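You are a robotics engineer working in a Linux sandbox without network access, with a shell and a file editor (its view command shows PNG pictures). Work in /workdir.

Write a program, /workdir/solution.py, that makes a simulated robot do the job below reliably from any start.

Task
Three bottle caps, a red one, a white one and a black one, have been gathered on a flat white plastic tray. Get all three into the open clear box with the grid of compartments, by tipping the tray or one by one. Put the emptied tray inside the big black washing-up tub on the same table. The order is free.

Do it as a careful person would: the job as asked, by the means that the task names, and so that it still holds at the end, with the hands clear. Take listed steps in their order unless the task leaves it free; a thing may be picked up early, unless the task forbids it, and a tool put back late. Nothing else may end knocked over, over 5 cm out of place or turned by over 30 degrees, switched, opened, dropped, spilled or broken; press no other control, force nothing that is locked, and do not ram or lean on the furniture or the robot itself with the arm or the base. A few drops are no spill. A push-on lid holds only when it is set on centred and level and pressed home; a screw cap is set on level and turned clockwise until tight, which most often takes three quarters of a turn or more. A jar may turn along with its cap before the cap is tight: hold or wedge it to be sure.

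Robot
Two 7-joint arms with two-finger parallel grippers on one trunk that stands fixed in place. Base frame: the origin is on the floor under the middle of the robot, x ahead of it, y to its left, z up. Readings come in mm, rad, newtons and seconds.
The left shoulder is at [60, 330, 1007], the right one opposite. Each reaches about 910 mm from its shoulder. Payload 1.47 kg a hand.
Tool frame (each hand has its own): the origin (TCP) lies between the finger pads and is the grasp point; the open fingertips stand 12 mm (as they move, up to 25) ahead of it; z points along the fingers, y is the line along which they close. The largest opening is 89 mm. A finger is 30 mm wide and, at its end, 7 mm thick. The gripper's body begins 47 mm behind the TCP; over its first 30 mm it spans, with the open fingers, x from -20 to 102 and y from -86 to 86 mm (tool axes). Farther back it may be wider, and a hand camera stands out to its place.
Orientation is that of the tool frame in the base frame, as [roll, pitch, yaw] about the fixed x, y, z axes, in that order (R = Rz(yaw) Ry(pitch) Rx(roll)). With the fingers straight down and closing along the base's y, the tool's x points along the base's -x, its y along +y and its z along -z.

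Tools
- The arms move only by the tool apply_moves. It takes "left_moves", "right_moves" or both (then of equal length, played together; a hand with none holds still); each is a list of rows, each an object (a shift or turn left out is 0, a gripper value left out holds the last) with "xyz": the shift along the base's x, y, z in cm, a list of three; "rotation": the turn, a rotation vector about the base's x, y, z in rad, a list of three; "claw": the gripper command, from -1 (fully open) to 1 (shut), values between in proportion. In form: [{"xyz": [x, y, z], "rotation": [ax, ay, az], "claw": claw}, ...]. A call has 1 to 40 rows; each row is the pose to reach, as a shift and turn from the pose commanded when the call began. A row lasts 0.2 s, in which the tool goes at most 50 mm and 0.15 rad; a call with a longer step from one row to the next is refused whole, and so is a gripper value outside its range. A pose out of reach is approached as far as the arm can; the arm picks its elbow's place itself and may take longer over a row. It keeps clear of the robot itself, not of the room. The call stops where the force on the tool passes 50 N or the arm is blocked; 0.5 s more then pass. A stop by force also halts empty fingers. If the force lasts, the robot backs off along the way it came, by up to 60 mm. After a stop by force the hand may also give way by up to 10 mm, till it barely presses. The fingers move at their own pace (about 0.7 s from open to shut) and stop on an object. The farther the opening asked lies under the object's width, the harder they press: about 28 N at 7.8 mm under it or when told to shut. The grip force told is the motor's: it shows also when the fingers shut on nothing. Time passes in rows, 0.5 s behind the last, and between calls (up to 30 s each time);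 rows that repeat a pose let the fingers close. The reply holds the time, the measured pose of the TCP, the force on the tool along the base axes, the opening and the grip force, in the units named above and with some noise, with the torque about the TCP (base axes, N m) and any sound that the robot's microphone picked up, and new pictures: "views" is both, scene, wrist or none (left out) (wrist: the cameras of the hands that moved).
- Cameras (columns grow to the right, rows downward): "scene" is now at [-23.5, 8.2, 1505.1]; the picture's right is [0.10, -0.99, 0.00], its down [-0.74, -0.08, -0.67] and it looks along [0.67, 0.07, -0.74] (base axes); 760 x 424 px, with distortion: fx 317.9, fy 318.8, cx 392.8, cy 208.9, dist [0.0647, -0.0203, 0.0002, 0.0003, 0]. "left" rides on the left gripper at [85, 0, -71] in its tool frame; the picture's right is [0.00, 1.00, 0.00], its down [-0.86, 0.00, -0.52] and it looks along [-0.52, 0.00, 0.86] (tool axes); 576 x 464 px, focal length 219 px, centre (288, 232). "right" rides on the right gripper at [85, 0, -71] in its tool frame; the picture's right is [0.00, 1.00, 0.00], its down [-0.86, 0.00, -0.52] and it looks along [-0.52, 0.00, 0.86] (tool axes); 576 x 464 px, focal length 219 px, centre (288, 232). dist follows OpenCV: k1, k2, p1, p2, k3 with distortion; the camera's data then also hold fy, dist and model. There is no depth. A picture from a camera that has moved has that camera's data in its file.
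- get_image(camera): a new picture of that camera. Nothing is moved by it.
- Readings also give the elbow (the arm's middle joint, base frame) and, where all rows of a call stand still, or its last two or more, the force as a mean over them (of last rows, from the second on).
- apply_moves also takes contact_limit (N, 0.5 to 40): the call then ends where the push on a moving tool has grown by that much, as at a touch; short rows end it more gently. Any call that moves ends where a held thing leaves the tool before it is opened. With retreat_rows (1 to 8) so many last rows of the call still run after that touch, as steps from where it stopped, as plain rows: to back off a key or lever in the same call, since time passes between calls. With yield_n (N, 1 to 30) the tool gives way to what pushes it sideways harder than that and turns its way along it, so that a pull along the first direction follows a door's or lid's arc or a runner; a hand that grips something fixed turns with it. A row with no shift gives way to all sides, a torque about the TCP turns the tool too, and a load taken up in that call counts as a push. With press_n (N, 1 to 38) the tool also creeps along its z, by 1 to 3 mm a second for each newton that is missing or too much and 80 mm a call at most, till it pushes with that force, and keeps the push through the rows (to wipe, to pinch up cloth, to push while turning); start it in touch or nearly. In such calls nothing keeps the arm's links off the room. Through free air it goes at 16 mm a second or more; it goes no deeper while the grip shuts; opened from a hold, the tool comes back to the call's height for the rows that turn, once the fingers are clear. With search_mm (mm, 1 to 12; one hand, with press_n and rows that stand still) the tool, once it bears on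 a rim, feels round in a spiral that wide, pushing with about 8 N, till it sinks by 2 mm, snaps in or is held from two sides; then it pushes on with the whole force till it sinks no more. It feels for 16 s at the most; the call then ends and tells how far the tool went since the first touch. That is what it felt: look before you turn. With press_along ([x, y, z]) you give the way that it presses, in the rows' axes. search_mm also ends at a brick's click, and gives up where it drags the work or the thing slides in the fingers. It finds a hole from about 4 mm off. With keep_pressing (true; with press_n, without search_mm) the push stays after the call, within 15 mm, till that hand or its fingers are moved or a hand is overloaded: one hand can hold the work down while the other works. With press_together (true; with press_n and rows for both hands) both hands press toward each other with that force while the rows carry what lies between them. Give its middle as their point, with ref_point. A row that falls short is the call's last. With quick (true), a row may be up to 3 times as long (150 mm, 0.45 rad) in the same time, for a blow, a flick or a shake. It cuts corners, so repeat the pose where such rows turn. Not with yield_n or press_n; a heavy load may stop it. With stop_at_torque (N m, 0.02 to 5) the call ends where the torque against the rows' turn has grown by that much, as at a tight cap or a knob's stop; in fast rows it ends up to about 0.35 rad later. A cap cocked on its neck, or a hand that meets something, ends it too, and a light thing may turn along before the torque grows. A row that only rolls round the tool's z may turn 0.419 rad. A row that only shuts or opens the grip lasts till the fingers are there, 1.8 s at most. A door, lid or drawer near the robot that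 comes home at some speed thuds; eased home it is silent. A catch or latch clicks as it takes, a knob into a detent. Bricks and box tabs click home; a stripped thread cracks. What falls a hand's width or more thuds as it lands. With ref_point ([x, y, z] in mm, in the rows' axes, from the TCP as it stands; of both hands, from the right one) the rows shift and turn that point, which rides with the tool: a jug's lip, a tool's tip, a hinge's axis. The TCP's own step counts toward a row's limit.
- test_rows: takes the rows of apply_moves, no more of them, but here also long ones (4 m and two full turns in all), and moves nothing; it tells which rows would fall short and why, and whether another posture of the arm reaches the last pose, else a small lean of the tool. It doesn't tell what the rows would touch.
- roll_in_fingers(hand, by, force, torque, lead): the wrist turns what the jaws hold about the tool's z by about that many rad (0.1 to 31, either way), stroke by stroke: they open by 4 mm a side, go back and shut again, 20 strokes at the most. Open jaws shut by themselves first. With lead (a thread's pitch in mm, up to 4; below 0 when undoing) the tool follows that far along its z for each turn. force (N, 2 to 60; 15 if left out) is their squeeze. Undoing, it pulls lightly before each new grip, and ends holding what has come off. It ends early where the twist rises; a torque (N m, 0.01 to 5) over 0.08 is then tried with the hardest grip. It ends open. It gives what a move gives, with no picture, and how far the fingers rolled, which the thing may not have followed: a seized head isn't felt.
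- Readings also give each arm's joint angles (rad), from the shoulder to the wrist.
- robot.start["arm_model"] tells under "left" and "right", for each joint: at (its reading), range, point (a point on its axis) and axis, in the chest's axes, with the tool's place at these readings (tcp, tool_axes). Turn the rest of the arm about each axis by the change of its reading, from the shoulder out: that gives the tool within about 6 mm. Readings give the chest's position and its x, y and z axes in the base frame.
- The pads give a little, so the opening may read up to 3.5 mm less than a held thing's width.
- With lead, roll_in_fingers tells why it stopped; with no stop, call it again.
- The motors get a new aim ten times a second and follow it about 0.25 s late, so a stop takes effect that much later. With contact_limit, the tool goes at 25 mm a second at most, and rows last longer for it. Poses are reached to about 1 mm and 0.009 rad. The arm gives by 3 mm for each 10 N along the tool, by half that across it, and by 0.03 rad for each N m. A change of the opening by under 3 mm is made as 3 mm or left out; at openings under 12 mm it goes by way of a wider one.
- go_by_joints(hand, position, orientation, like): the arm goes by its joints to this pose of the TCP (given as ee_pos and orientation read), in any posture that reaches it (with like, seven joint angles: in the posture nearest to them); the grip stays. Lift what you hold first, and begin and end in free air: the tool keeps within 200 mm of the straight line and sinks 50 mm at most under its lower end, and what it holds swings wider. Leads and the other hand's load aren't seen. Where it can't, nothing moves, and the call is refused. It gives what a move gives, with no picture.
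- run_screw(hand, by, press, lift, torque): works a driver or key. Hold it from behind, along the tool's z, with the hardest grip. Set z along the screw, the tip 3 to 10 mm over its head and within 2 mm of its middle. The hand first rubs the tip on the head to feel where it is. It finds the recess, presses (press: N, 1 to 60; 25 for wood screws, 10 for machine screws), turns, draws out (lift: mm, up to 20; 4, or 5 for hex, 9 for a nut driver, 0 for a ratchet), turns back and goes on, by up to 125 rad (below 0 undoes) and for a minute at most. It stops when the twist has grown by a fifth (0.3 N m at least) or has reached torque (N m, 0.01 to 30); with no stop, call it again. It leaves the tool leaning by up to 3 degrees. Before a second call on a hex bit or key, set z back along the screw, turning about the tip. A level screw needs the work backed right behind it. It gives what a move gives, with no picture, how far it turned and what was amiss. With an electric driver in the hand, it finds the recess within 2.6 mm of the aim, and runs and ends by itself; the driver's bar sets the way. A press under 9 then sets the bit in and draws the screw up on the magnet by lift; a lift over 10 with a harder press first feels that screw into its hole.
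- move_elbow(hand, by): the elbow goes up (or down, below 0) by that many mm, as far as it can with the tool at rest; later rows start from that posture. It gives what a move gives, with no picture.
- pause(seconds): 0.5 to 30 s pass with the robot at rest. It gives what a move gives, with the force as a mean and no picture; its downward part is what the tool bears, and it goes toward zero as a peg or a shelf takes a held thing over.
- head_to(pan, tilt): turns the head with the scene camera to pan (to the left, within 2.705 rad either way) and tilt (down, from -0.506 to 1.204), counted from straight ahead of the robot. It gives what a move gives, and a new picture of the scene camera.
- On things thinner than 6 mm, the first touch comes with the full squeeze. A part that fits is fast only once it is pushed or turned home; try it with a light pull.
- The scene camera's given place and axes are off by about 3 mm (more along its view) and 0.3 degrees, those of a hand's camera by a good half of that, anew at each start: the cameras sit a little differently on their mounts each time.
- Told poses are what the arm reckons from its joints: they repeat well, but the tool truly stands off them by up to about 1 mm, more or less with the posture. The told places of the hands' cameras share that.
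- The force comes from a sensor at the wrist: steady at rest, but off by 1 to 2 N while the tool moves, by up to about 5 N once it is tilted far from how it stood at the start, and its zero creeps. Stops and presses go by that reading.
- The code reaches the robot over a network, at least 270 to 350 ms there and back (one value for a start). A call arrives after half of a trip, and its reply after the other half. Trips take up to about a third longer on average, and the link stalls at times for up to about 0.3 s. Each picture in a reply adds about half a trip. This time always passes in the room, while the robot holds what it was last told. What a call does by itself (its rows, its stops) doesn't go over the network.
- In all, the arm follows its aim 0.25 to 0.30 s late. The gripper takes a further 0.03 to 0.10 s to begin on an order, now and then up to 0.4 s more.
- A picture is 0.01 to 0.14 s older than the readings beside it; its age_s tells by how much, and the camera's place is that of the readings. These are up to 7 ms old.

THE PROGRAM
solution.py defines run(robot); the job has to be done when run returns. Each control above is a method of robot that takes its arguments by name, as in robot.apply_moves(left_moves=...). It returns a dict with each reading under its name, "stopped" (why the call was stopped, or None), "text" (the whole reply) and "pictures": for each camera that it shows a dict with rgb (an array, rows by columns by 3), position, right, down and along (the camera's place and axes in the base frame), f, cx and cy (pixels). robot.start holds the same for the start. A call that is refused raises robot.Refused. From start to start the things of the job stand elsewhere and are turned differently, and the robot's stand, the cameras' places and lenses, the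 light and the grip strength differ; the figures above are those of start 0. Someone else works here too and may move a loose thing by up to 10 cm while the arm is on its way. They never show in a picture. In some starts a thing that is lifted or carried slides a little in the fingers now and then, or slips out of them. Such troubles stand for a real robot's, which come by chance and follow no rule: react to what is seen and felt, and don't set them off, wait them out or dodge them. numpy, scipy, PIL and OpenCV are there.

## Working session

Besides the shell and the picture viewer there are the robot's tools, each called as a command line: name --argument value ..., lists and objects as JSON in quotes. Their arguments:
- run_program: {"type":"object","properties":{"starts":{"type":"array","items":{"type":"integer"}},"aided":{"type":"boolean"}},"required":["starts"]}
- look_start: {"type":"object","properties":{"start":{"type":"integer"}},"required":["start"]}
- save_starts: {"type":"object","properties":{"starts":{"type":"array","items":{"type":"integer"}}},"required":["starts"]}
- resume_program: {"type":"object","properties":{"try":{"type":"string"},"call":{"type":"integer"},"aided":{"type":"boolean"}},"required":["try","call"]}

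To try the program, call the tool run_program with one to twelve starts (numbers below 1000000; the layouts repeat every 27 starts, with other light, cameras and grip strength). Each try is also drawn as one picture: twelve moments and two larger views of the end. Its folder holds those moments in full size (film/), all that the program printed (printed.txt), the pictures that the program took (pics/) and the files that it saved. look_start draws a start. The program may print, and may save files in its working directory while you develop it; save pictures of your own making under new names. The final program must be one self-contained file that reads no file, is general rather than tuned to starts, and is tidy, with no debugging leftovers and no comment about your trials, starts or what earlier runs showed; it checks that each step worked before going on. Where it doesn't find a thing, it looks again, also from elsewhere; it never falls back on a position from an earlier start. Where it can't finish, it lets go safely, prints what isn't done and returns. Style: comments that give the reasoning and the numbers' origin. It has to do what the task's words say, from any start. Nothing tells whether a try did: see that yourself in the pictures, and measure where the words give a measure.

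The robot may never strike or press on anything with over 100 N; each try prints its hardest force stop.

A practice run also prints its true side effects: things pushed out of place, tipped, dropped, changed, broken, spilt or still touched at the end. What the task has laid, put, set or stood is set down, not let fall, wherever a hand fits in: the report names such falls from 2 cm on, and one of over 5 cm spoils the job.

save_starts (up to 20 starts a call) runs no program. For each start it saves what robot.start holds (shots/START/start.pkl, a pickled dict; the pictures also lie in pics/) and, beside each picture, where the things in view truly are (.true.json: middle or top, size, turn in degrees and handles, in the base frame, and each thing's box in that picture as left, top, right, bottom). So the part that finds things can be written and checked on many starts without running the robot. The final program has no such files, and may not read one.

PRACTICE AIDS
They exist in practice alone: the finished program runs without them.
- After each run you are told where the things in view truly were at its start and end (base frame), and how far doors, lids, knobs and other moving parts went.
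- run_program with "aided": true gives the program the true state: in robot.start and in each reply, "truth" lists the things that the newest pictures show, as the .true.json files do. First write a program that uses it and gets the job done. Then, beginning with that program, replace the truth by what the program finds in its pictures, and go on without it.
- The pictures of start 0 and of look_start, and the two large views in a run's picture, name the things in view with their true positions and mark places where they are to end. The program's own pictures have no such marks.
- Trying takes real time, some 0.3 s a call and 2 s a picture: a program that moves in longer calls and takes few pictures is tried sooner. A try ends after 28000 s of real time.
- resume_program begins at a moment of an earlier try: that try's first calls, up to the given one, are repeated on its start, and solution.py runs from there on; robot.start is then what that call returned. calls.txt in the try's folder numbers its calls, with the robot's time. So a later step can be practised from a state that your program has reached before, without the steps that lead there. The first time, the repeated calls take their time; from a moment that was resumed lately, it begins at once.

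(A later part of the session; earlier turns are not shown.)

```bash
cd /workdir && cat > /tmp/chk2.py <<'E'
import numpy as np
D={
219:((699,6,-90),[(662,12,896),(664,-63,894),(670,71,896)],(658,371,890),(661,341)),
227:((674,-194,98),[(709,-186,897),(717,-260,893),(695,-135,902)],(610,230,890),(614,201)),
228:((745,-121,-123),[(717,-102,896),(675,-169,895),(758,-51,896)],(754,267,890),(758,237)),
229:((779,-191,27),[(788,-222,896),(730,-251,893),(853,-187,898)],(707,226,890),(711,197)),
230:((677,-64,-155),[(662,-34,896),(598,-59,893),(725,-15,896)],(709,321,890),(708,287)),
231:((763,-90,34),[(770,-124,896),(723,-143,894),(689,-105,894)],(709,321,890),(708,287)),
232:((615,-91,-9),[(605,-135,899),(678,-138,893),(546,-110,896)],(606,269,890),(609,240)),
233:((688,-167,-6),[(607,-187,896),(695,-195,895),(759,-217,896)],(660,272,890),(660,239)),
234:((710,-109,35),[(733,-147,899),(665,-178,894),(773,-102,903)],(708,271,890),(711,240)),
235:((719,-180,-166),[(705,-145,895),(632,-171,895),(772,-139,896)],(706,222,890),(709,192)),
236:((623,-37,75),[(661,-46,895),(633,-118,893),(657,37,901)],(704,316,890),(708,287)),
237:((772,31,-165),[(764,64,896),(691,34,895),(710,-25,896)],(760,378,890),(760,346)),
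}
for s,(b,caps,t,tub) in D.items():
    a=np.radians(b[2]);R=np.array([[np.cos(a),np.sin(a)],[-np.sin(a),np.cos(a)]])
    out=[]
    ok=True
    for c in caps:
        u,v=R@(np.array(c[:2])-b[:2]);out.append(f"({u:5.0f},{v:4.0f},{c[2]})");ok&=abs(u)<107 and abs(v)<72 and c[2]<912
    print(s,ok,*out,'tray-tub',np.array(t[:2])-tub,t[2])
E
python3 /tmp/chk2.py; sed -n 420,860p solution.py
```

```text
219 True (   -6, -37,896) (   69, -35,894) (  -65, -29,896) tray-tub [-3 30] 890
227 True (    3, -36,897) (  -71, -33,893) (   56, -29,902) tray-tub [-4 29] 890
228 True (   -1, -34,896) (   78, -33,895) (  -66, -27,896) tray-tub [-4 30] 890
229 True (   -6, -32,896) (  -71, -31,893) (   68, -30,898) tray-tub [-4 29] 890
230 True (    1, -34,896) (   69, -38,893) (  -64, -24,896) tray-tub [ 1 34] 890
231 True (  -13, -32,896) (  -63, -22,894) (  -70,  29,894) tray-tub [ 1 34] 890
232 True (   -3, -45,899) (   70, -37,893) (  -65, -30,896) tray-tub [-3 29] 890
233 True (  -78, -28,896) (   10, -27,895) (   76, -42,896) tray-tub [ 0 33] 890
234 True (   -3, -44,899) (  -76, -31,894) (   56, -30,903) tray-tub [-3 31] 890
235 True (    5, -37,895) (   82, -30,895) (  -61, -27,896) tray-tub [-3 30] 890
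236 True (    1, -39,895) (  -76, -31,893) (   80, -14,901) tray-tub [-4 29] 890
237 True (   -1, -34,896) (   77, -24,895) (   74,  38,896) tray-tub [ 0 32] 890
        at = places[which, :3] + np.einsum("nij,nj->ni", axes[which], points[k])
        pixels = view.pixels(at)
        way = unit(view.pixels(at + np.einsum("nij,nj->ni", axes[which], along[k])) - pixels)
        slope = view.read(view.slope(self.layer, blur), pixels)
        inward = sense[which, k] * (slope[:, 0] * way[:, 1] - slope[:, 1] * way[:, 0])
        fit = inward / np.sqrt(np.sum(slope ** 2, axis=1) + faint ** 2)
        if self.layer == "crisp":       # of either sign; the high power keeps chance down
            fit = fit ** 4
        shown = view.read(view.open, pixels)
        return [np.bincount(which, weights, len(places)) for weights in (fit * shown, shown, None)]

    def score(self, view, places, blur):
        """A point that shows and does not agree speaks against a place; a hidden one is silent."""
        batches = [self.agreement(view, places[k:k + 4000], blur) for k in range(0, len(places), 4000)]
        return np.concatenate([fit - 0.25 * shown for fit, shown, _ in batches])

    def settle(self, view, place, step):
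        """Climbs to the nearest best place, in ever smaller steps and with ever less blur."""
        swings = (0, -1 / self.radius, 1 / self.radius) if self.period else (0,)
        moves = np.array(list(product((0, -1, 1), (0, -1, 1), (0,), swings)))
        for _ in range(60):
            # Strong edges must not level off here, or the peak would be flat.
            fit, _, _ = self.agreement(view, place + step * moves, view.blur_for(step, place[:3]), 0.8)
            best = np.argmax(fit)
            place, step = place + step * moves[best], step if best else step / 2
            if step < 0.3:
                break
        return place

    def peaks(self, view, places, step):
        """The eight best of places that lie `step` apart, no two of them next to each other."""
        score = self.score(view, places, view.blur_for(step, places[:, :3].mean(axis=0)))
        for _ in range(8):
            if np.isfinite(score.max()):
                peak = places[np.argmax(score)]
                swing = np.abs(wrap(places[:, 3] - peak[3], self.period or 1)) * self.radius
                score[np.maximum(np.linalg.norm(places[:, :2] - peak[:2], axis=1), swing) < 2.5 * step] = -np.inf
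                yield self.settle(view, peak, step / 2)

    def best(self, view, places, share, accept=lambda place: True):
        """(score, place) of the best of these exact places. The place is None if none is to
        be believed; for that, at least `share` of its outline has to show."""
        best = 0.0, None
        for place in places:
            blur = view.blur_for(2.5, place[:3])
            (fit,), (shown,), (count,) = self.agreement(view, place[None], blur, parts=self.parts)
            score = (fit - 0.4 * shown) / count
            if shown > share * count and fit > self.least * shown and score > best[0] and accept(Place(*place)):
                best = score, Place(*place)
        return best


# Shapes are as large as they look, which for tray and caps is up to 2 mm off what the fingers feel.
TRAY = Shape(slab(TRAY_HALF + 1.7, TRAY_CORNER - 2.5, TRAY_THICK, 64), "light", np.pi, 0.6)
LID_AXES = turn([np.pi / 2 - LID_LEAN, 0.0, 0.0])   # its y runs up the lid, its z toward the box
LID_AT = HINGE + LID_AXES @ [0, LID_LONG / 2, -LID_THICK]
LATCH_AT = HINGE + LID_AXES @ [0, LID_LONG + LATCH_HALF[1], 7]
LID_HALF = np.array([BOX_HALF[0], LID_LONG / 2])
# The box agrees by 0.78 or more; turned the wrong way, parts of it still give about 0.6.
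BOX = Shape(
    np.concatenate([slab(BOX_HALF, BOX_CORNER, BOX_HIGH, 72, foot=BOX_HALF - [2, 1], without=[0, 1, 0]),
                    slab(LID_HALF, BOX_CORNER, LID_THICK, 48, LID_AT, LID_AXES, without=[0, -1, 0]),
                    slab(LATCH_HALF, 2, 2, 16, LATCH_AT, LID_AXES, without=[0, -1, 0])]),
    "light", 2 * np.pi, 0.66,
    parts=((UP * BOX_HIGH / 2, np.eye(3), np.r_[BOX_HALF - 5, BOX_HIGH / 2 - 2]),
           (LID_AT + LID_AXES[:, 2] * LID_THICK / 2, LID_AXES, np.r_[LID_HALF - 3, LID_THICK / 2 - 1]),
           (LATCH_AT + LID_AXES[:, 2], LID_AXES, np.r_[LATCH_HALF - 2, 0.5])))
# From near by, the partitions show as well. A compartment is a slab's upper rim turned inside out.
BOX_NEAR = replace(BOX, least=0.4, parts=(), rims=np.concatenate([BOX.rims] + [
    slab([CELL_HALF] * 2, 2, CELL_HIGH, 16, origin=[*cell, 0])[:16] * [[1], [-1], [1], [-1]]
    for cell in CELLS]))
# The tub's glossy rim is as bright as the table, so it is the dark mouth inside it that shows.
TUB = Shape(np.concatenate([
    slab(TUB_MOUTH, TUB_CORNER, TUB_HIGH + 3, 80, foot=TUB_FOOT - [0, 4]),
    slab(TUB_MOUTH, TUB_CORNER, 0.1, 60, origin=UP * (TUB_HIGH + 3))]), "dark", np.pi, 0.5)


def standing(radius, high, layer, least=0.75, foot=None, lifted=0.0):
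    rims = slab([radius] * 2, radius, high, 32, UP * lifted, foot=np.full(2, foot or radius))
    return Shape(rims, layer, 0, least)


def on_side(radius, high, layer, least=0.8):
    """Seen edge-on, its two rims are just two lines. So the seams between the facets of its wall
    are added, which close the outline."""
    rims = slab([radius] * 2, radius, high, 32)
    foot, _, _, out = rims[32:].transpose(1, 0, 2)
    facets = out @ about_z(np.pi / 32), out @ about_z(-np.pi / 32)
    seams = [np.stack([foot + UP * high * k, UP + 0 * foot, *facets], axis=1) for k in (0.2, 0.4, 0.6, 0.8)]
    rims = np.concatenate([rims, *seams]) @ turn([np.pi / 2, 0, 0]).T
    rims[:, 0] += [0, high / 2, radius + 1]
    return Shape(rims, layer, np.pi, least)


# How a cap can look, the likeliest first, as (shape, height of its middle, tone): one that has
# fallen may lie any way up. The red one is wider at its mouth than at its top. Upside down
# on a light ground, the white one shows best by the dark disc of its mouth. On its side on the
# tray, only a faint outline shows; it agrees by 0.75 or more, the tray's corners by up to 0.7.
CAP_LOOKS = {
    "black": [(standing(15.5, 20, "dark"), 15, "black"), (on_side(15.5, 20, "dark"), 16, "black")],
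    "red": [(standing(19.5, 20, "red", foot=20.5), 15, "red"), (standing(21, 20, "red", 0.68, foot=19), 20, "red"),
            (on_side(20, 20, "red"), 21, "red")],
    "white": [(standing(22, 16, "light", 0.8), 12, "white"), (standing(20, 0.1, "dark", lifted=16), 16, "liner"),
              (on_side(22, 16, "light"), 23, "white"), (on_side(22, 16, "crisp", 0.73), 23, "white on white")]}


def grid(xs, ys, z, yaws=(0.0,)):
    return np.stack(np.meshgrid(xs, ys, z, yaws, indexing="ij"), axis=-1).reshape(-1, 4)


def span(middle, reach, step):
    return middle + step * np.arange(-(reach // step), reach // step + 1)


def turned(shape, spots, step):
    """Each of the spots (n x 3) with every turn of the shape, its rim going by `step`."""
    yaws = np.arange(0, shape.period, step / shape.radius) if shape.period else [0.0]
    return np.vstack([np.c_[spots, np.full(len(spots), yaw)] for yaw in yaws])


def within(place, half, points, margin=0.0):
    return np.all(np.abs(place.to_local(points)[..., :2]) < half + margin, axis=-1)


def find_things(view, z, found):
    """Adds what a picture of the whole table shows of tray, box and tub to those found."""
    step = 12.0
    spots = grid(np.arange(380, 1000, step), np.arange(-750, 750, step), z)[:, :3]
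    spots = spots[view.shows(spots)]
    smooth = view.read(cv2.medianBlur(view.layers["light"], 5), view.pixels(spots))
    table = np.median(smooth)       # most of that region is table top
    found = dict(found)
    # Among all the clutter on the table, chance agrees with the tray by up to 0.75, the tub by 0.6.
    for name, shape, likely in (("tray", replace(TRAY, least=0.78), smooth > table + 0.3),
                                ("box", BOX, smooth > table + 0.15),
                                ("tub", replace(TUB, least=0.65), smooth < table - 0.5)):
        for other in found.values():
            likely &= np.linalg.norm(spots - other.origin, axis=1) > 150
        if name not in found and likely.any():
            _, place = shape.best(view, shape.peaks(view, turned(shape, spots[likely], 1.5 * step), step), 0.6)
            if place:
                found[name] = place
    return found


def peaks_near(shape, view, last):
    """The best places to which a thing can have been moved."""
    step = 12.0
    return shape.peaks(view, grid(span(last.x, MOVED, step), span(last.y, MOVED, step), last.z,
                                  span(last.yaw, 0.6, step / shape.radius)), step)


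def find_again(shape, view, last, share=0.3):
    """A thing that is where it was last seen or has been moved from there; None if not seen."""
    unmoved = [shape.settle(view, np.r_[last.origin, last.yaw], 4.0)]
    # That it was moved has to be shown by a third of its outline and by a clear lead, also over
    # an old place that barely shows. The box shifted by one compartment still agrees by 0.55.
    strict = replace(shape, least=max(shape.least, 0.62))
    score, moved = strict.best(view, peaks_near(shape, view, last), max(share, 0.33))
    return moved if score > 1.1 * shape.best(view, unmoved, 0)[0] else shape.best(view, unmoved, share)[1]


def range_error(view, tray):
    """A camera's place is told least well along its view. From above, that makes the tray look
    too large or too small, as if it lay higher or lower; the height that fits gives the error."""
    peak = next(peaks_near(TRAY, view, tray))
    places = np.array([TRAY.settle(view, peak + [0, 0, up, 0], 4.0) for up in span(0, 14, 1)])
    fit, _, _ = TRAY.agreement(view, places, 1.0, 0.8)
    return (tray.z - places[np.argmax(fit), 2]) / view.axes[2, 2]


def has_tone(tone, view, middles, across):
    """Whether the picture has a cap's tone round these points (n x 3). Upside down, the red and
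    the white cap show a beige liner, so their colour is sought along spokes, out to the rim."""
    spokes = np.array([0.15, 0.3, 0.38, 0.44, 0.5, 0.85])[:, None, None] * outline(np.ones(2), 1.0, 8)[0]
    pixels = view.pixels(middles[:, None, None] + across * spokes)
    redness, light = (view.read(view.layers[layer], pixels) for layer in ("red", "light"))
    reddest, lightest = (np.median(values[:, :-1].max(axis=1), axis=1) for values in (redness, light))
    inside, around = np.median(light[:, 0], axis=1), np.median(light[:, -1], axis=1)
    # Red caps read 0.45 to 1.5 in redness, all else under 0.25. Against the picture's white,
    # the white cap reads -0.3 or more (-0.7 in the hand's shade), a liner -0.5 to -0.9, and the
    # black cap -1 or less even where its top is glossy.
    tests = {"black": (inside < view.white - 0.88) & (inside < around - 0.2),
             "liner": (inside > view.white - 1.05) & (inside < np.maximum(around, lightest) - 0.12),
             "white": lightest > around + 0.35,
             "white top": (inside > view.white - 0.75) & (inside > around - 0.25),
             "white on white": (inside > view.white - 0.35) & (around > view.white - 0.85)}
    reds = {"red": reddest > 0.4, "red rim": reddest > np.median(redness[:, -1], axis=1) + 0.12}
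    return view.shows(middles) & (reds[tone] if tone in reds else (reddest < 0.35) & tests[tone])


def mean_shown(values, shown):
    """The mean over those of 24 spokes that show; if over a third are hidden, it falls."""
    return np.sum(shown * values, axis=1) / np.maximum(shown.sum(axis=1), 16)


def find_round(view, colour, tone, spots, radii, fit, least):
    """A standing cap, by rings of these radii round its top. `fit` rates each of their 24 spokes
    from 0 to 1, given their pixels; the mean has to pass `least`."""
    across, high = CAPS[colour]
    rings = np.array(radii)[:, None, None] * outline(np.ones(2), 1.0, 24)[0]

    def score(tops):
        pixels = view.pixels(tops[:, None, None] + rings)
        shown = view.read(view.open, pixels).min(axis=1) > 0.9
        return mean_shown(fit(pixels, shown), shown)

    tops = spots[has_tone(tone, view, spots + UP * high, across)] + UP * high
    for keep, step in ((300, 1.5), (10, 0.5)):
        if not len(tops):
            return None
        tops = tops[np.argsort(-score(tops))[:keep]]
        tops = (tops[:, None] + grid(span(0, step, step), span(0, step, step), 0)[:, :3]).reshape(-1, 3)
    scores = score(tops)
    return Place(*(tops[np.argmax(scores)] - UP * high)) if scores.max() > least else None


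def find_white_top(view, spots):
    """On the tray the white cap has no outline of one sign. But its top is an even disc, 41 mm
    across, and all round it the light changes one way or the other: at the bevel, in its shadow.
    The cap scores 0.85 or more, corners of the tray and of the box up to 0.78."""
    soft = cv2.GaussianBlur(view.layers["light"], (0, 0), 0.8)

    def fit(pixels, shown):
        light = view.read(soft, pixels)
        rough = np.sqrt(mean_shown((light[:, 1] - light[:, 0]) ** 2, shown))
        change = np.abs(light[:, 2:] - light[:, 1:2]).max(axis=1)
        return change ** 2 / (change ** 2 + (0.005 + 2 * rough[:, None]) ** 2)

    return find_round(view, "white", "white top", spots, [12, 17, 21, 22.5, 24], fit, 0.81)


def find_red_rim(view, spots):
    """Upside down, little of the red cap is red but a thin rim, 40 mm across, round its liner.
    From above it scores 0.65 or more, anything else up to 0.55."""
    def fit(pixels, _):
        redness = view.read(view.layers["red"], pixels)
        rise = np.maximum(redness[:, 1:].max(axis=1) - redness[:, 0], 0)
        return rise ** 2 / (rise ** 2 + 0.1 ** 2)

    return find_round(view, "red", "red rim", spots, [14, 18, 19, 20, 21, 22], fit, 0.62)


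def find_cap(view, colour, spots):
    """A cap at one of the spots (n x 3, about 4 mm apart), or None."""
    if colour == "white" and (cap := find_white_top(view, spots)):
        return cap
    across = CAPS[colour][0]
    for shape, middle, tone in CAP_LOOKS[colour]:
        def toned(place):
            return has_tone(tone, view, (place.origin + UP * middle)[None], across)[0]

        likely = spots[has_tone(tone, view, spots + UP * middle, across)]
        if len(likely):
            _, cap = shape.best(view, shape.peaks(view, turned(shape, likely, 8), 4.0), 0.45, toned)
            if cap:
                return cap
    return find_red_rim(view, spots) if colour == "red" else None


def table_spots(view, tray, box, tub, edge):
    """Where a cap can stand within 330 mm of the camera's foot: on the tray or the free table,
    and not behind the box, its lid or the tub, whose parts could be taken for it."""
    spots = grid(span(view.eye[0], 330, 4), span(view.eye[1], 330, 4), edge.z)[:, :3]
    deep, on_tray = edge.to_local(spots)[:, 0], within(tray, TRAY_HALF, spots)
    spots[on_tray, 2] += TRAY_THICK
    spots = spots[(on_tray | (deep > 0)) & (deep < FREE_STRIP - 20)]
    for thing in [*lid_blocks(box), upright_block(box, BOX_HALF + 5, BOX_HIGH),
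                  upright_block(tub, TUB_HALF - 15, TUB_HIGH)]:
        enters, leaves = sight_through(view.eye, spots + UP * 15, *thing)
        spots = spots[np.maximum(enters, 0) > np.minimum(leaves, 1)]
    return spots


def cell_with_cap(view, colour, box, cells):
    """The one of these compartments in which the cap lies, or None. Screws lie 4 to 8 mm
    over the table there, and the cap's middle cannot come closer to a wall than its radius."""
    play = CELL_HALF - CAPS[colour][0] / 2 + 5
    spots = np.vstack([grid(span(u, play, 3), span(v, play, 3), 7.0)[:, :3] for u, v in CELLS[cells]])
    cap = find_cap(view, colour, box.to_base(spots))
    if cap is None:
        return None
    off = np.abs(CELLS[cells] - box.to_local(cap.origin)[:2]).max(axis=1)
    return cells[np.argmin(off)] if off.min() < play + 5 else None


def find_edge(view, tray):
    """The table's front edge in a picture from above, as a place whose x points into the table:
    the line across which the colour changes all along it. Bands 4 to 16 mm to either side are
    compared, so that the thin gaps between the planks do not count."""
    along = np.r_[-300:-125:8, 125:300:8]       # left and right of the tray, which may cover it

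    def change(places, depths):
        axes = turn(places[:, 3:] * UP)
        line = places[:, None, :3] + along[:, None] * axes[:, None, :, 1]
        inside, outside = (line[:, :, None] + side * np.array(depths)[:, None] * axes[:, None, None, :, 0]
                           for side in (1, -1))
        steps = [np.median(view.level(layer, outside), axis=2) - np.median(view.level(layer, inside), axis=2)
                 for layer in ("light", "green")]
        size = np.hypot(steps[0], 4 * steps[1])     # the ground is greener; hue steps are small
        size = size / np.hypot(size, 0.35)
        return np.nansum(size, axis=1), np.isfinite(size).sum(axis=1)

    places = grid(np.arange(tray.x - 300, tray.x, 4), tray.y, tray.z, np.radians(np.arange(-20, 21, 1.0)))
    total, shown = change(places, [4, 10, 16])
    best = np.argmax(total - 0.4 * shown)
    if shown[best] < 12 or total[best] < 0.5 * shown[best]:
        return None
    x, _, _, yaw = places[best]
    places = grid(span(x, 8, 0.5), tray.y, tray.z, span(yaw, 0.03, 0.004))
    return Place(*places[np.argmax(change(places, [1.5])[0])])


def tray_in_tub(view, tub):
    """In the tub's shade the tray is grey, but still well lighter than the black floor.
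    Three heights allow for the camera's error along its view."""
    def on_floor(place):
        return within(tub, TUB_FOOT - 45, place.origin)

    for up in (0, 5, -5):
        spots = tub.to_base(grid(span(0, 40, 8), span(0, 70, 8), TUB_FLOOR + up)[:, :3])
        if TRAY.best(view, TRAY.peaks(view, turned(TRAY, spots, 12), 8.0), 0.3, on_floor)[1]:
            return True
    return False


# ----------------------------------------------------------------------------
# Moving
# ----------------------------------------------------------------------------
class Setback(Exception):
    """A step did not go as planned; the hand is made safe and the step is tried anew."""


@dataclass(frozen=True)
class Hold:
    """What a hand has taken, and how to put it back."""
    balls: np.ndarray       # the thing, in the tool's frame
    pose: tuple             # where it was taken
    opening: float          # of the fingers before that
    away: np.ndarray        # the shift that takes the open hand clear of it


class Arm:
    def __init__(self, robot, hand, readings):
        self.robot, self.hand, self.readings = robot, hand, readings
        self.hold = None
        self.asked = OPEN           # the opening last asked for
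        self.range_error = 0.0      # of its camera's told place, along the view

    def reading(self, name):
        return self.readings[f"{self.hand}_{name}"]

    @property
    def pose(self):
        return (np.array(self.reading("ee_pos"), float),
                Rotation.from_euler("xyz", self.reading("orientation")).as_matrix())

    @property
    def width(self):
        return float(self.reading("width"))

    @property
    def gripping(self):
        """Empty fingers shut fully, or they reach the opening asked and their force falls away.
        The force alone also dips while a thing slides. The thinnest thing to hold is 12 mm."""
        return self.width > 7 and (self.width > self.asked + 3 or self.reading("grasp_force") > 5)

    @property
    def load(self):
        return self.hold.balls if self.hold and self.gripping else np.empty((0, 4))

    def in_base(self, balls):
        p, R = self.pose
        return np.c_[p + balls[:, :3] @ R.T, balls[:, 3]]

    def bulk(self):
        """Hand, load, wrist and forearm as balls in the base frame."""
        p, R = self.pose
        links = posture(self.hand, p[None], R[None])[0][0]
        return np.vstack([self.in_base(np.vstack([hand_balls(self.width), self.load])),
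                          np.c_[links, np.full(len(links), LINK_RADIUS + 8)]])

    def rows(self, poses, widths=None):
        p0, R0 = self.pose
        rows = [{"xyz": ((p - p0) / 10).tolist(),
                 "rotation": Rotation.from_matrix(R @ R0.T).as_rotvec().tolist()} for p, R in poses]
        for row, width in zip(rows, widths or []):
            row["claw"] = float(np.clip(1 - 2 * width / OPEN, -1, 1))
        return {f"{self.hand}_moves": rows}

    def play(self, poses, widths=None, touch=None):
        """One row for each pose. Tells why the robot stopped early, or None."""
        limit = {"contact_limit": touch} if touch else {}
        self.asked = widths[-1] if widths else self.asked
        for k in range(0, len(poses), 40):
            rows = self.rows(poses[k:k + 40], widths[k:k + 40] if widths else None)
            self.readings.update(self.robot.apply_moves(**rows, **limit))
            if self.readings["stopped"]:
                return self.readings["stopped"]
        return None

    def line(self, goal, step):
        """Poses along the straight way to goal, `step` apart and closer at both ends."""
        count = max(1, int(np.ceil(way_length(self.pose, goal) / step)))
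        stride = np.r_[0.5, np.ones(count - 1), 0.5]
        return list(zip(*between(self.pose, goal, np.cumsum(stride) / count)))

    def move(self, goal, step=35.0, touch=None):
        """Straight to goal; anything met on the way is a setback."""
        stopped = self.play(self.line(goal, step), touch=touch)
        if stopped or way_length(self.pose, goal) > 10:
            raise Setback(f"the {self.hand} hand did not get there ({stopped or 'out of reach'})")

    def feel(self, goal, force, step=2.0):
        """Creeps toward goal and tells whether it met something. The stop acts 0.25 s late,
        so 2 mm a row keeps the overshoot under 3 mm, which is about 8 N."""
        return self.play(self.line(goal, step), touch=force) is not None

    def shifted(self, by):
        p, R = self.pose
        return p + by, R

    def fingers(self, width):
        self.play([self.pose] * 2, [width] * 2)

    def can_follow(self, poses):
        return "fall short" not in self.robot.test_rows(**self.rows(poses))["text"]

    def travel(self, goal, blocks, width=None, margin=22.0, step=35.0, wish=None):
        """To goal on a way that the model finds clear and the robot says it can follow; if
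        possible, by poses that pass the test `wish`. The fingers go to `width` before it if
        that makes the hand slimmer, else after it."""
        if width is not None and width < self.width - 3:
            self.fingers(width)
        balls = np.vstack([hand_balls(self.width), self.load])
        for seed, (allowed, less) in enumerate(product((wish, None), (0, 3, 6))):
            way = route(self.hand, self.pose, goal, balls, blocks, margin - less, allowed, seed)
            if way and self.can_follow(way):
                break
        else:
            raise Setback(f"no clear way for the {self.hand} hand")
```

```bash
cd /workdir && sed -n 860,1230p solution.py
```

```text
            raise Setback(f"no clear way for the {self.hand} hand")
        for pose in way:
            self.move(pose, step)
        if width is not None and width > self.width + 3:
            self.fingers(width)

    def back_off(self, by):
        """A short retreat, as far as the arm can make it."""
        self.play(self.line(self.shifted(by), 10))

    def park(self):
        """Into the parking pose from any posture, ending with the elbow up, which is what
        `posture` models. Tells whether the robot could do it."""
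        p, R = parking(self.hand)
        if self.pose[0][2] < 1200:      # on its way it may sink by 50, and the lid is 1105 high
            self.play(self.line(self.shifted(UP * (1200 - self.pose[0][2])), 35))
        try:
            self.readings.update(self.robot.go_by_joints(
                hand=self.hand, position=p.tolist(),
                orientation=Rotation.from_matrix(R).as_euler("xyz").tolist(),
                like=[-0.3, -0.55, -0.3, 1.75, -0.15, 1.9, 0.0]))
        except self.robot.Refused:
            return False
        return True

    def look(self):
        """The load's balls fit it closely; a wider margin also hides its corners."""
        picture = self.robot.get_image(camera=self.hand)["pictures"][self.hand]
        hidden = self.in_base(np.vstack([sight_balls(self.width), self.load * [1, 1, 1, 1.5]]))
        return View(picture, hidden, self.range_error * np.array(picture["along"]))


def parking(hand):
    """High beside the shoulder, short of the table and out of the head camera's view."""
    side = 1 if hand == "left" else -1
    return np.array([290.0, side * 490.0, 1230.0]), hand_down(side * 0.6)


# ----------------------------------------------------------------------------
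# The job
# ----------------------------------------------------------------------------
HOVER = 58.0            # over a grasp: the fingertips are then well above any cap
TILTS = np.radians(np.arange(-20, 41, 4))   # of the hand that holds a cap
OVERHANG = 58.0         # of the tray: 37 under a slanted finger, the rest keeps it off the table
GRIP_AT = np.array([10.0, -15.0])   # the TCP from the middle of the tray's near side
BITE = 30.0             # how far the fingertips then reach in from that side
STEEP = np.radians(50)  # the tray goes into the tub so steeply that the hand stays over the rim


def tray_balls(half):
    """The tray's rim, in its own frame."""
    rim, _ = outline(half - 6, TRAY_CORNER - 6, 56)
    return np.c_[rim + UP * TRAY_THICK / 2, np.full(len(rim), 8.0)]


def facing(tray, direction):
    """The tray's place with x across the side that lies most nearly in `direction`,
    and its half sizes in these axes."""
    quarters = round(wrap(direction - tray.yaw) / (np.pi / 2))
    half = TRAY_HALF[::-1] if quarters % 2 else TRAY_HALF
    return replace(tray, yaw=wrap(tray.yaw + quarters * np.pi / 2)), half


def grip_point(half):
    """Where the TCP lies in the frame of the tray that it holds."""
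    return np.array([GRIP_AT[0] - half[0], GRIP_AT[1], TRAY_THICK / 2])


def hand_level(slant):
    """In the tray's axes: pads on its faces, fingers turned by `slant` from x toward -y.
    The camera is on their right, which is away from the table."""
    along = np.array([np.cos(slant), -np.sin(slant), 0.0])
    return np.c_[np.cross(-UP, along), -UP, along]


def tips_at(point, R, width):
    """The TCP's place that brings the middle between the fingertips to a point."""
    return point - R[..., 2] * tip_ahead(width)


def tip_drop(tilt):
    """How far a fingertip's corner lies under its middle; a finger is 30 wide."""
    return 15 * np.abs(np.sin(tilt))


def cap_foot_to_tips(tilt):
    """The fingertips take a cap 6 mm over its foot, or higher to keep their corners off it."""
    return np.maximum(6.0, 2.5 + tip_drop(tilt))


def held_cap(colour, tilt):
    """A ball for the cap, in the frame of the tool that holds it."""
    across, high = CAPS[colour]
    middle = hand_down(0, tilt)[2] * (high / 2 - cap_foot_to_tips(tilt)) + UP * tip_ahead(across)
    return np.array([[*middle, 0.4 * across]])


class Job:
    def __init__(self, robot):
        self.robot = robot
        self.readings = dict(robot.start)
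        self.left = Arm(robot, "left", self.readings)
        self.right = Arm(robot, "right", self.readings)
        self.tray = self.box = self.tub = self.edge = None
        self.edge_seen = False
        self.table_z, self.table_felt = TABLE_GUESS, False
        self.head_shift = np.zeros(3)   # the head camera's error, as the hand camera shows it
        self.caps = {}          # colour -> Place, of those seen outside the box
        self.cell_of = {}       # colour -> compartment, of those seen in the box
        self.let_go_in = {}     # colour -> compartment over which it was last let go
        self.doubted = {}       # name -> Place at which a thing failed to show
        self.tray_lifted = self.tray_done = False

    # ---------------------------------------------------------------- the room
    def room(self, table=True, box=True, tray=True):
        """What the arms must keep clear of."""
        blocks = lid_blocks(self.box) + [block(self.edge, [FREE_STRIP + 200, 0, 150], [200, 1500, 150]),
                                         upright_block(self.tub, TUB_HALF, TUB_HIGH)]
        if table:
            blocks.append(block(self.edge, [450, 0, -75], [450, 1500, 75]))
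        if box:
            blocks.append(upright_block(self.box, BOX_HALF, BOX_HIGH))
        if tray:
            blocks.append(upright_block(self.tray, TRAY_HALF, TRAY_THICK))
        return blocks

    def cap_blocks(self, but=None):
        """Two crossed squares under each cap make a star that is close to its circle."""
        return [upright_block(replace(place, yaw=yaw), [0.42 * CAPS[colour][0]] * 2, CAPS[colour][1])
                for colour, place in self.caps.items() if colour != but for yaw in (0, np.pi / 4)]

    def over_table(self, load, start):
        """A test for poses: the load's middle stays over the table, so that it cannot fall
        to the floor. It may be as near to the edge as it is at the start."""
        def deep(p, R):
            return self.edge.to_local(p + R @ load[:, :3].mean(axis=0))[..., 0]

        least = min(60.0, deep(*start) - 3)
        return lambda p, R: deep(p, R) > least

    def carry(self, arm, goal):
        """Slower than an empty hand; the wide tray gets more room, as it may shift in the fingers."""
        if arm is self.left:
            blocks, margin = self.room(tray=False) + [RIGHT_SHOULDER_BLOCK], 28
        else:
            blocks, margin = self.room() + self.cap_blocks(), 22
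        if arm.gripping:
            arm.travel(goal, blocks, margin=margin, step=25, wish=self.over_table(arm.load, arm.pose))
        if not arm.gripping:
            raise Setback(f"the {arm.hand} hand has lost its load")

    def let_go(self, arm):
        """Sets what a hand still holds down where it was taken, or else under the hand."""
        if arm.hold and arm.gripping:
            p, R = arm.hold.pose
            try:
                self.carry(arm, (p + UP * 25, R))
            except Setback as why:
                print(why)
            if arm.gripping:
                arm.feel(arm.shifted(UP * (p[2] - 15 - arm.pose[0][2])), force=3, step=3)
            arm.fingers(arm.hold.opening)
            arm.back_off(arm.hold.away)
        arm.hold = None

    def withdraw(self, arm):
        """To the parking pose: round the things if their places are known, else over them.
        Over many moves the elbow drifts, also into the other arm's way; parking sets it back."""
        if way_length(arm.pose, parking(arm.hand)) < 20:
            return
        if self.edge:
            try:
                arm.travel(parking(arm.hand), self.room() + self.cap_blocks())
            except Setback as why:
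                print(why)
        arm.park()

    def set_table_height(self, z):
        rise, self.table_z = UP * (z - self.table_z), z
        self.tray, self.box, self.tub, self.edge = (
            place.shifted(rise) for place in (self.tray, self.box, self.tub, self.edge))
        self.caps = {colour: place.shifted(rise) for colour, place in self.caps.items()}

    def feel_table(self, pose, gap):
        """Goes down past a pose at which the fingertips should be `gap` over what lies below,
        and corrects the table's height by where they touch. Tells the correction."""
        p, R = pose
        if not self.right.feel((p - UP * (gap + 9), R), force=3):
            return 0.0
        error = self.right.pose[0][2] - (p[2] - gap)
        if error > 8:
            raise Setback("something is under the fingers")
        self.set_table_height(self.table_z + error)
        self.table_felt = True
        return error

    # ---------------------------------------------------------------- looking
    def head_view(self, picture=None):
        picture = picture or self.robot.get_image(camera="scene")["pictures"]["scene"]
        return View(picture, np.vstack([self.left.bulk(), self.right.bulk()]), self.head_shift)

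    def survey(self):
        """Finds tray, box and tub with the head camera, turning the head for what it misses.
        Then the hand camera, which is more exact, looks at the tray; the head's error there is
        much the same all over the table. Gives that view."""
        found = {}
        for pan, tilt in ((0.0, 0.75), (-0.4, 0.75), (0.4, 0.75), (0.0, 0.5), (0.0, 1.0)):
            self.readings.update(self.robot.head_to(pan=pan, tilt=tilt))
            found = find_things(self.head_view(self.readings["pictures"]["scene"]), self.table_z, found)
            if len(found) == 3:
                break
        if (pan, tilt) != (0.0, 0.75):
            self.readings.update(self.robot.head_to(pan=0.0, tilt=0.75))
        if len(found) < 3:
            raise Setback("not found: " + ", ".join(sorted({"tray", "box", "tub"} - set(found))))
        self.tray, self.box, self.tub = found["tray"], found["box"], found["tub"]
        if not self.edge_seen:      # till it is seen from above: just short of the nearest thing
            self.edge = Place(min(self.tray.x - 130, self.tub.x - 170), 0.0, self.table_z)
        view = self.look_at_tray()
        error = self.tray.origin - found["tray"].origin
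        if np.linalg.norm(error) < 22:      # else it was moved between the two looks
            self.head_shift += error
            self.box, self.tub = self.box.shifted(error), self.tub.shifted(error)
        return view

    def look_down_at(self, arm, point, distance, yaw=None):
        """A view from about `distance` over a point, with the point in the part of the
        picture that the fingers leave free: 14 degrees above its middle."""
        toward = np.arctan2(*(point - SHOULDER[arm.hand])[1::-1])
        yaw = toward if yaw is None else yaw
        options = np.array([(yaw + swing, tilt, far) for swing in np.radians(np.arange(-90, 91, 15))
                            for tilt in np.radians([17, 25, 35, 45, 55]) for far in (0, 30, 60, 100)])
        R = np.array([hand_down(a, tilt) for a, tilt, _ in options])
        sight = R @ [-np.sin(np.radians(17)), 0, np.cos(np.radians(17))]
        p = point - sight * (distance + options[:, 2:]) - R @ CAMERA_AT
        blocks = self.room() + self.cap_blocks()
        gap = clearance(arm.hand, p, R, hand_balls(OPEN), blocks)
        cost = 0.3 * np.abs(options[:, 0] - yaw) + options[:, 1] + options[:, 2] / 250
        cost[gap < 28] = np.inf
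        best = np.argmin(cost)
        if np.isinf(cost[best]):
            raise Setback("no place to look from")
        arm.travel((p[best], R[best]), blocks, OPEN)
        return arm.look()

    def look_at_tray(self):
        """The tray and the table's edge, from straight above."""
        for _ in range(3):
            last = self.tray
            view = self.look_down_at(self.right, last.origin - [25, 0, 0], 270, self.edge.yaw)
            error = 0.0 if self.edge_seen else range_error(view, last)      # at the first look
            view.eye += error * view.axes[:, 2]
            tray = find_again(TRAY, view, last)
            if tray is None:
                break
            self.tray = tray
            self.right.range_error += error
            if tray.apart(last) < 30:
                if not self.edge_seen and (edge := find_edge(view, tray)):
                    self.edge, self.edge_seen = edge, True
                return view
        raise Setback("the tray is not where it was")

    def check_tray(self, may_be_hidden=False):
        """That it has stayed put, by the head camera, which is good to about 10 mm."""
        seen = find_again(TRAY, self.head_view(), self.tray)
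        if not (seen.apart(self.tray) < 13 if seen else may_be_hidden):
            self.doubt("the tray", self.tray)

    def doubt(self, name, place):
        """A setback for a thing that fails to show at its place. But if it has been found there
        again after such a setback, it has not been moved: it only shows badly."""
        if name not in self.doubted or place.apart(self.doubted[name]) > 8:
            self.doubted[name] = place
            raise Setback(f"{name} is not where it was")

    def cap_in(self, view, colour, near=None):
        """A cap that a view shows outside the box: anywhere, or within 12 mm of a place."""
        spots = table_spots(view, self.tray, self.box, self.tub, self.edge)
        if near is None:
            return find_cap(view, colour, spots)
        cap = find_cap(view, colour, spots[np.linalg.norm((spots - near.origin)[:, :2], axis=1) < 12])
        return cap if cap and cap.apart(near) < 12 else None

    def caps_to_do(self):
        return [colour for colour in CAPS if colour not in self.cell_of]

    def note_caps(self, view):
        """Updates the caps that a view shows outside the box, and tells which these are."""
        seen = {colour: place for colour in self.caps_to_do() if (place := self.cap_in(view, colour))}
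        self.caps.update(seen)
        return seen

    def free_cells(self, colour):
        """Where another cap was let go it most likely lies, even if it was not seen there."""
        taken = [cell for other, cell in {**self.let_go_in, **self.cell_of}.items() if other != colour]
        return [cell for cell in range(len(CELLS)) if cell not in taken]

    def note_in_box(self, view, colour):
        """Notes the compartment in which a view shows a cap, and tells whether there is one.
        From afar, screws can pass for a cap; so a look from near by has to bear it out."""
        cell = cell_with_cap(view, colour, self.box, list(range(len(CELLS))))
        if cell is not None:
            near = self.look_down_at(self.right, self.box.to_base([*CELLS[cell], 0]), 170)
            box = find_again(BOX_NEAR, near, self.box, 0.12)
            if box and cell_with_cap(near, colour, box, [cell]) is not None:
                self.cell_of[colour] = cell
        return colour in self.cell_of

    def search_cap(self, colour, lost_at):
        """Looks where the cap was lost, in the box, on the tray and then along the table.
        Tray and box are located anew in each view, as they may be what was moved."""
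        spots = [np.r_[lost_at[:2], self.table_z], self.box.origin, self.tray.origin]
        sweep = [self.edge.to_base([deep, along, 0]) for deep in (90, 270)
                 for along in self.edge.to_local(self.tray.origin)[1] + np.array([-220, 0, 220, 400])]
        for spot in spots + sorted(sweep, key=lambda other: np.linalg.norm(other - spots[0])):
            try:
                view = self.look_down_at(self.right, spot, 240)
                box = find_again(BOX_NEAR, view, self.box, 0.5)
                self.box, self.tray = box or self.box, find_again(TRAY, view, self.tray, 0.5) or self.tray
                if colour in self.note_caps(view) or (box and self.note_in_box(view, colour)):
                    return
            except Setback:     # that spot cannot be looked at; the others may show the cap
                continue

    # ---------------------------------------------------------------- the caps
    def releases(self, colour, tilts):
        """Ways to bring a cap into a free compartment, the best first: (cell, tilt, TCP pose in
        the box's frame). Upright and low is best; where the box is far or its lid is in the
        way, the hand tilts, lets go a little higher, or keeps to the side away from the lid."""
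        across, _ = CAPS[colour]
        width = across + 4
        spare = 0.45 * (CELL_HALF - across / 2)
        options = np.array([(cell, yaw, tilt, higher, aside)
                            for cell in self.free_cells(colour) for yaw in np.radians(np.arange(0, 360, 15))
                            for tilt in tilts
                            for higher, aside in ((0, 0), (9, 0), (0, spare), (13, spare))])
        cell, yaw, tilt, higher, aside = options.T
        local = np.array([hand_down(a, t) for a, t in zip(yaw, tilt)])
        # Just behind their ends the fingers are 12 mm thick. Opened inside a compartment, which
        # is 67 wide, they would wedge between its walls and lift the box. So they stop level
        # with the rim, and only the cap hangs in.
        tips = np.c_[CELLS[cell.astype(int)] - np.outer(aside, [0, 1]), BOX_HIGH + tip_drop(tilt) + higher]
        at = tips_at(tips, local, width)
        p, R = self.box.to_base(at), self.box.axes @ local
        others = self.room(box=False, tray=False)
        gap = np.minimum.reduce([
            clearance("right", p, R, hand_balls(width), others),
            clearance("right", p + UP * 34, R, hand_balls(width), others),
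            clearance("right", p, R, body_balls(width), self.room(tray=False)) + 6])
        cost = (np.degrees(np.abs(tilt)) + 1.2 * higher + 1.5 * aside + 3 * np.maximum(0, 24 - gap)
                + 5 * np.abs(np.sin(2 * yaw)) + 2 * roll_of("right", p, R))
        for k in np.argsort(cost):
            if gap[k] > 10:
                yield int(cell[k]), tilt[k], (at[k], local[k])

    def grasp(self, colour, cap, tilt, aside=0.0):
        """The best way to take a cap at a place with the hand so tilted: (TCP pose, opening), or
        None. The fingers open less where the cap has neighbours, and come closer to them at a
        pinch. `aside` shifts the fingers along their width, off the cap's middle."""
        across = CAPS[colour][0]
        R = np.array([hand_down(yaw, tilt) for yaw in np.radians(np.arange(0, 360, 7.5))])
        p = tips_at(cap.origin + UP * cap_foot_to_tips(tilt) + aside * np.cross(UP, R[:, :, 1]), R, across)
        things = self.room(table=False, tray=False)
        if cap.z < self.table_z + TRAY_THICK / 2:   # beside the tray; three blocks follow its round corners
            things += [upright_block(self.tray, TRAY_HALF - cut, TRAY_THICK) for cut in ([0, 30], [30, 0], 12)]
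        for spare, least in ((22, 12), (14, 12), (8, 12), (12, 3)):
            width = across + spare
            gap = np.minimum.reduce([
                clearance("right", p, R, hand_balls(width), things),
                clearance("right", p + UP * HOVER, R, hand_balls(width), things),
```

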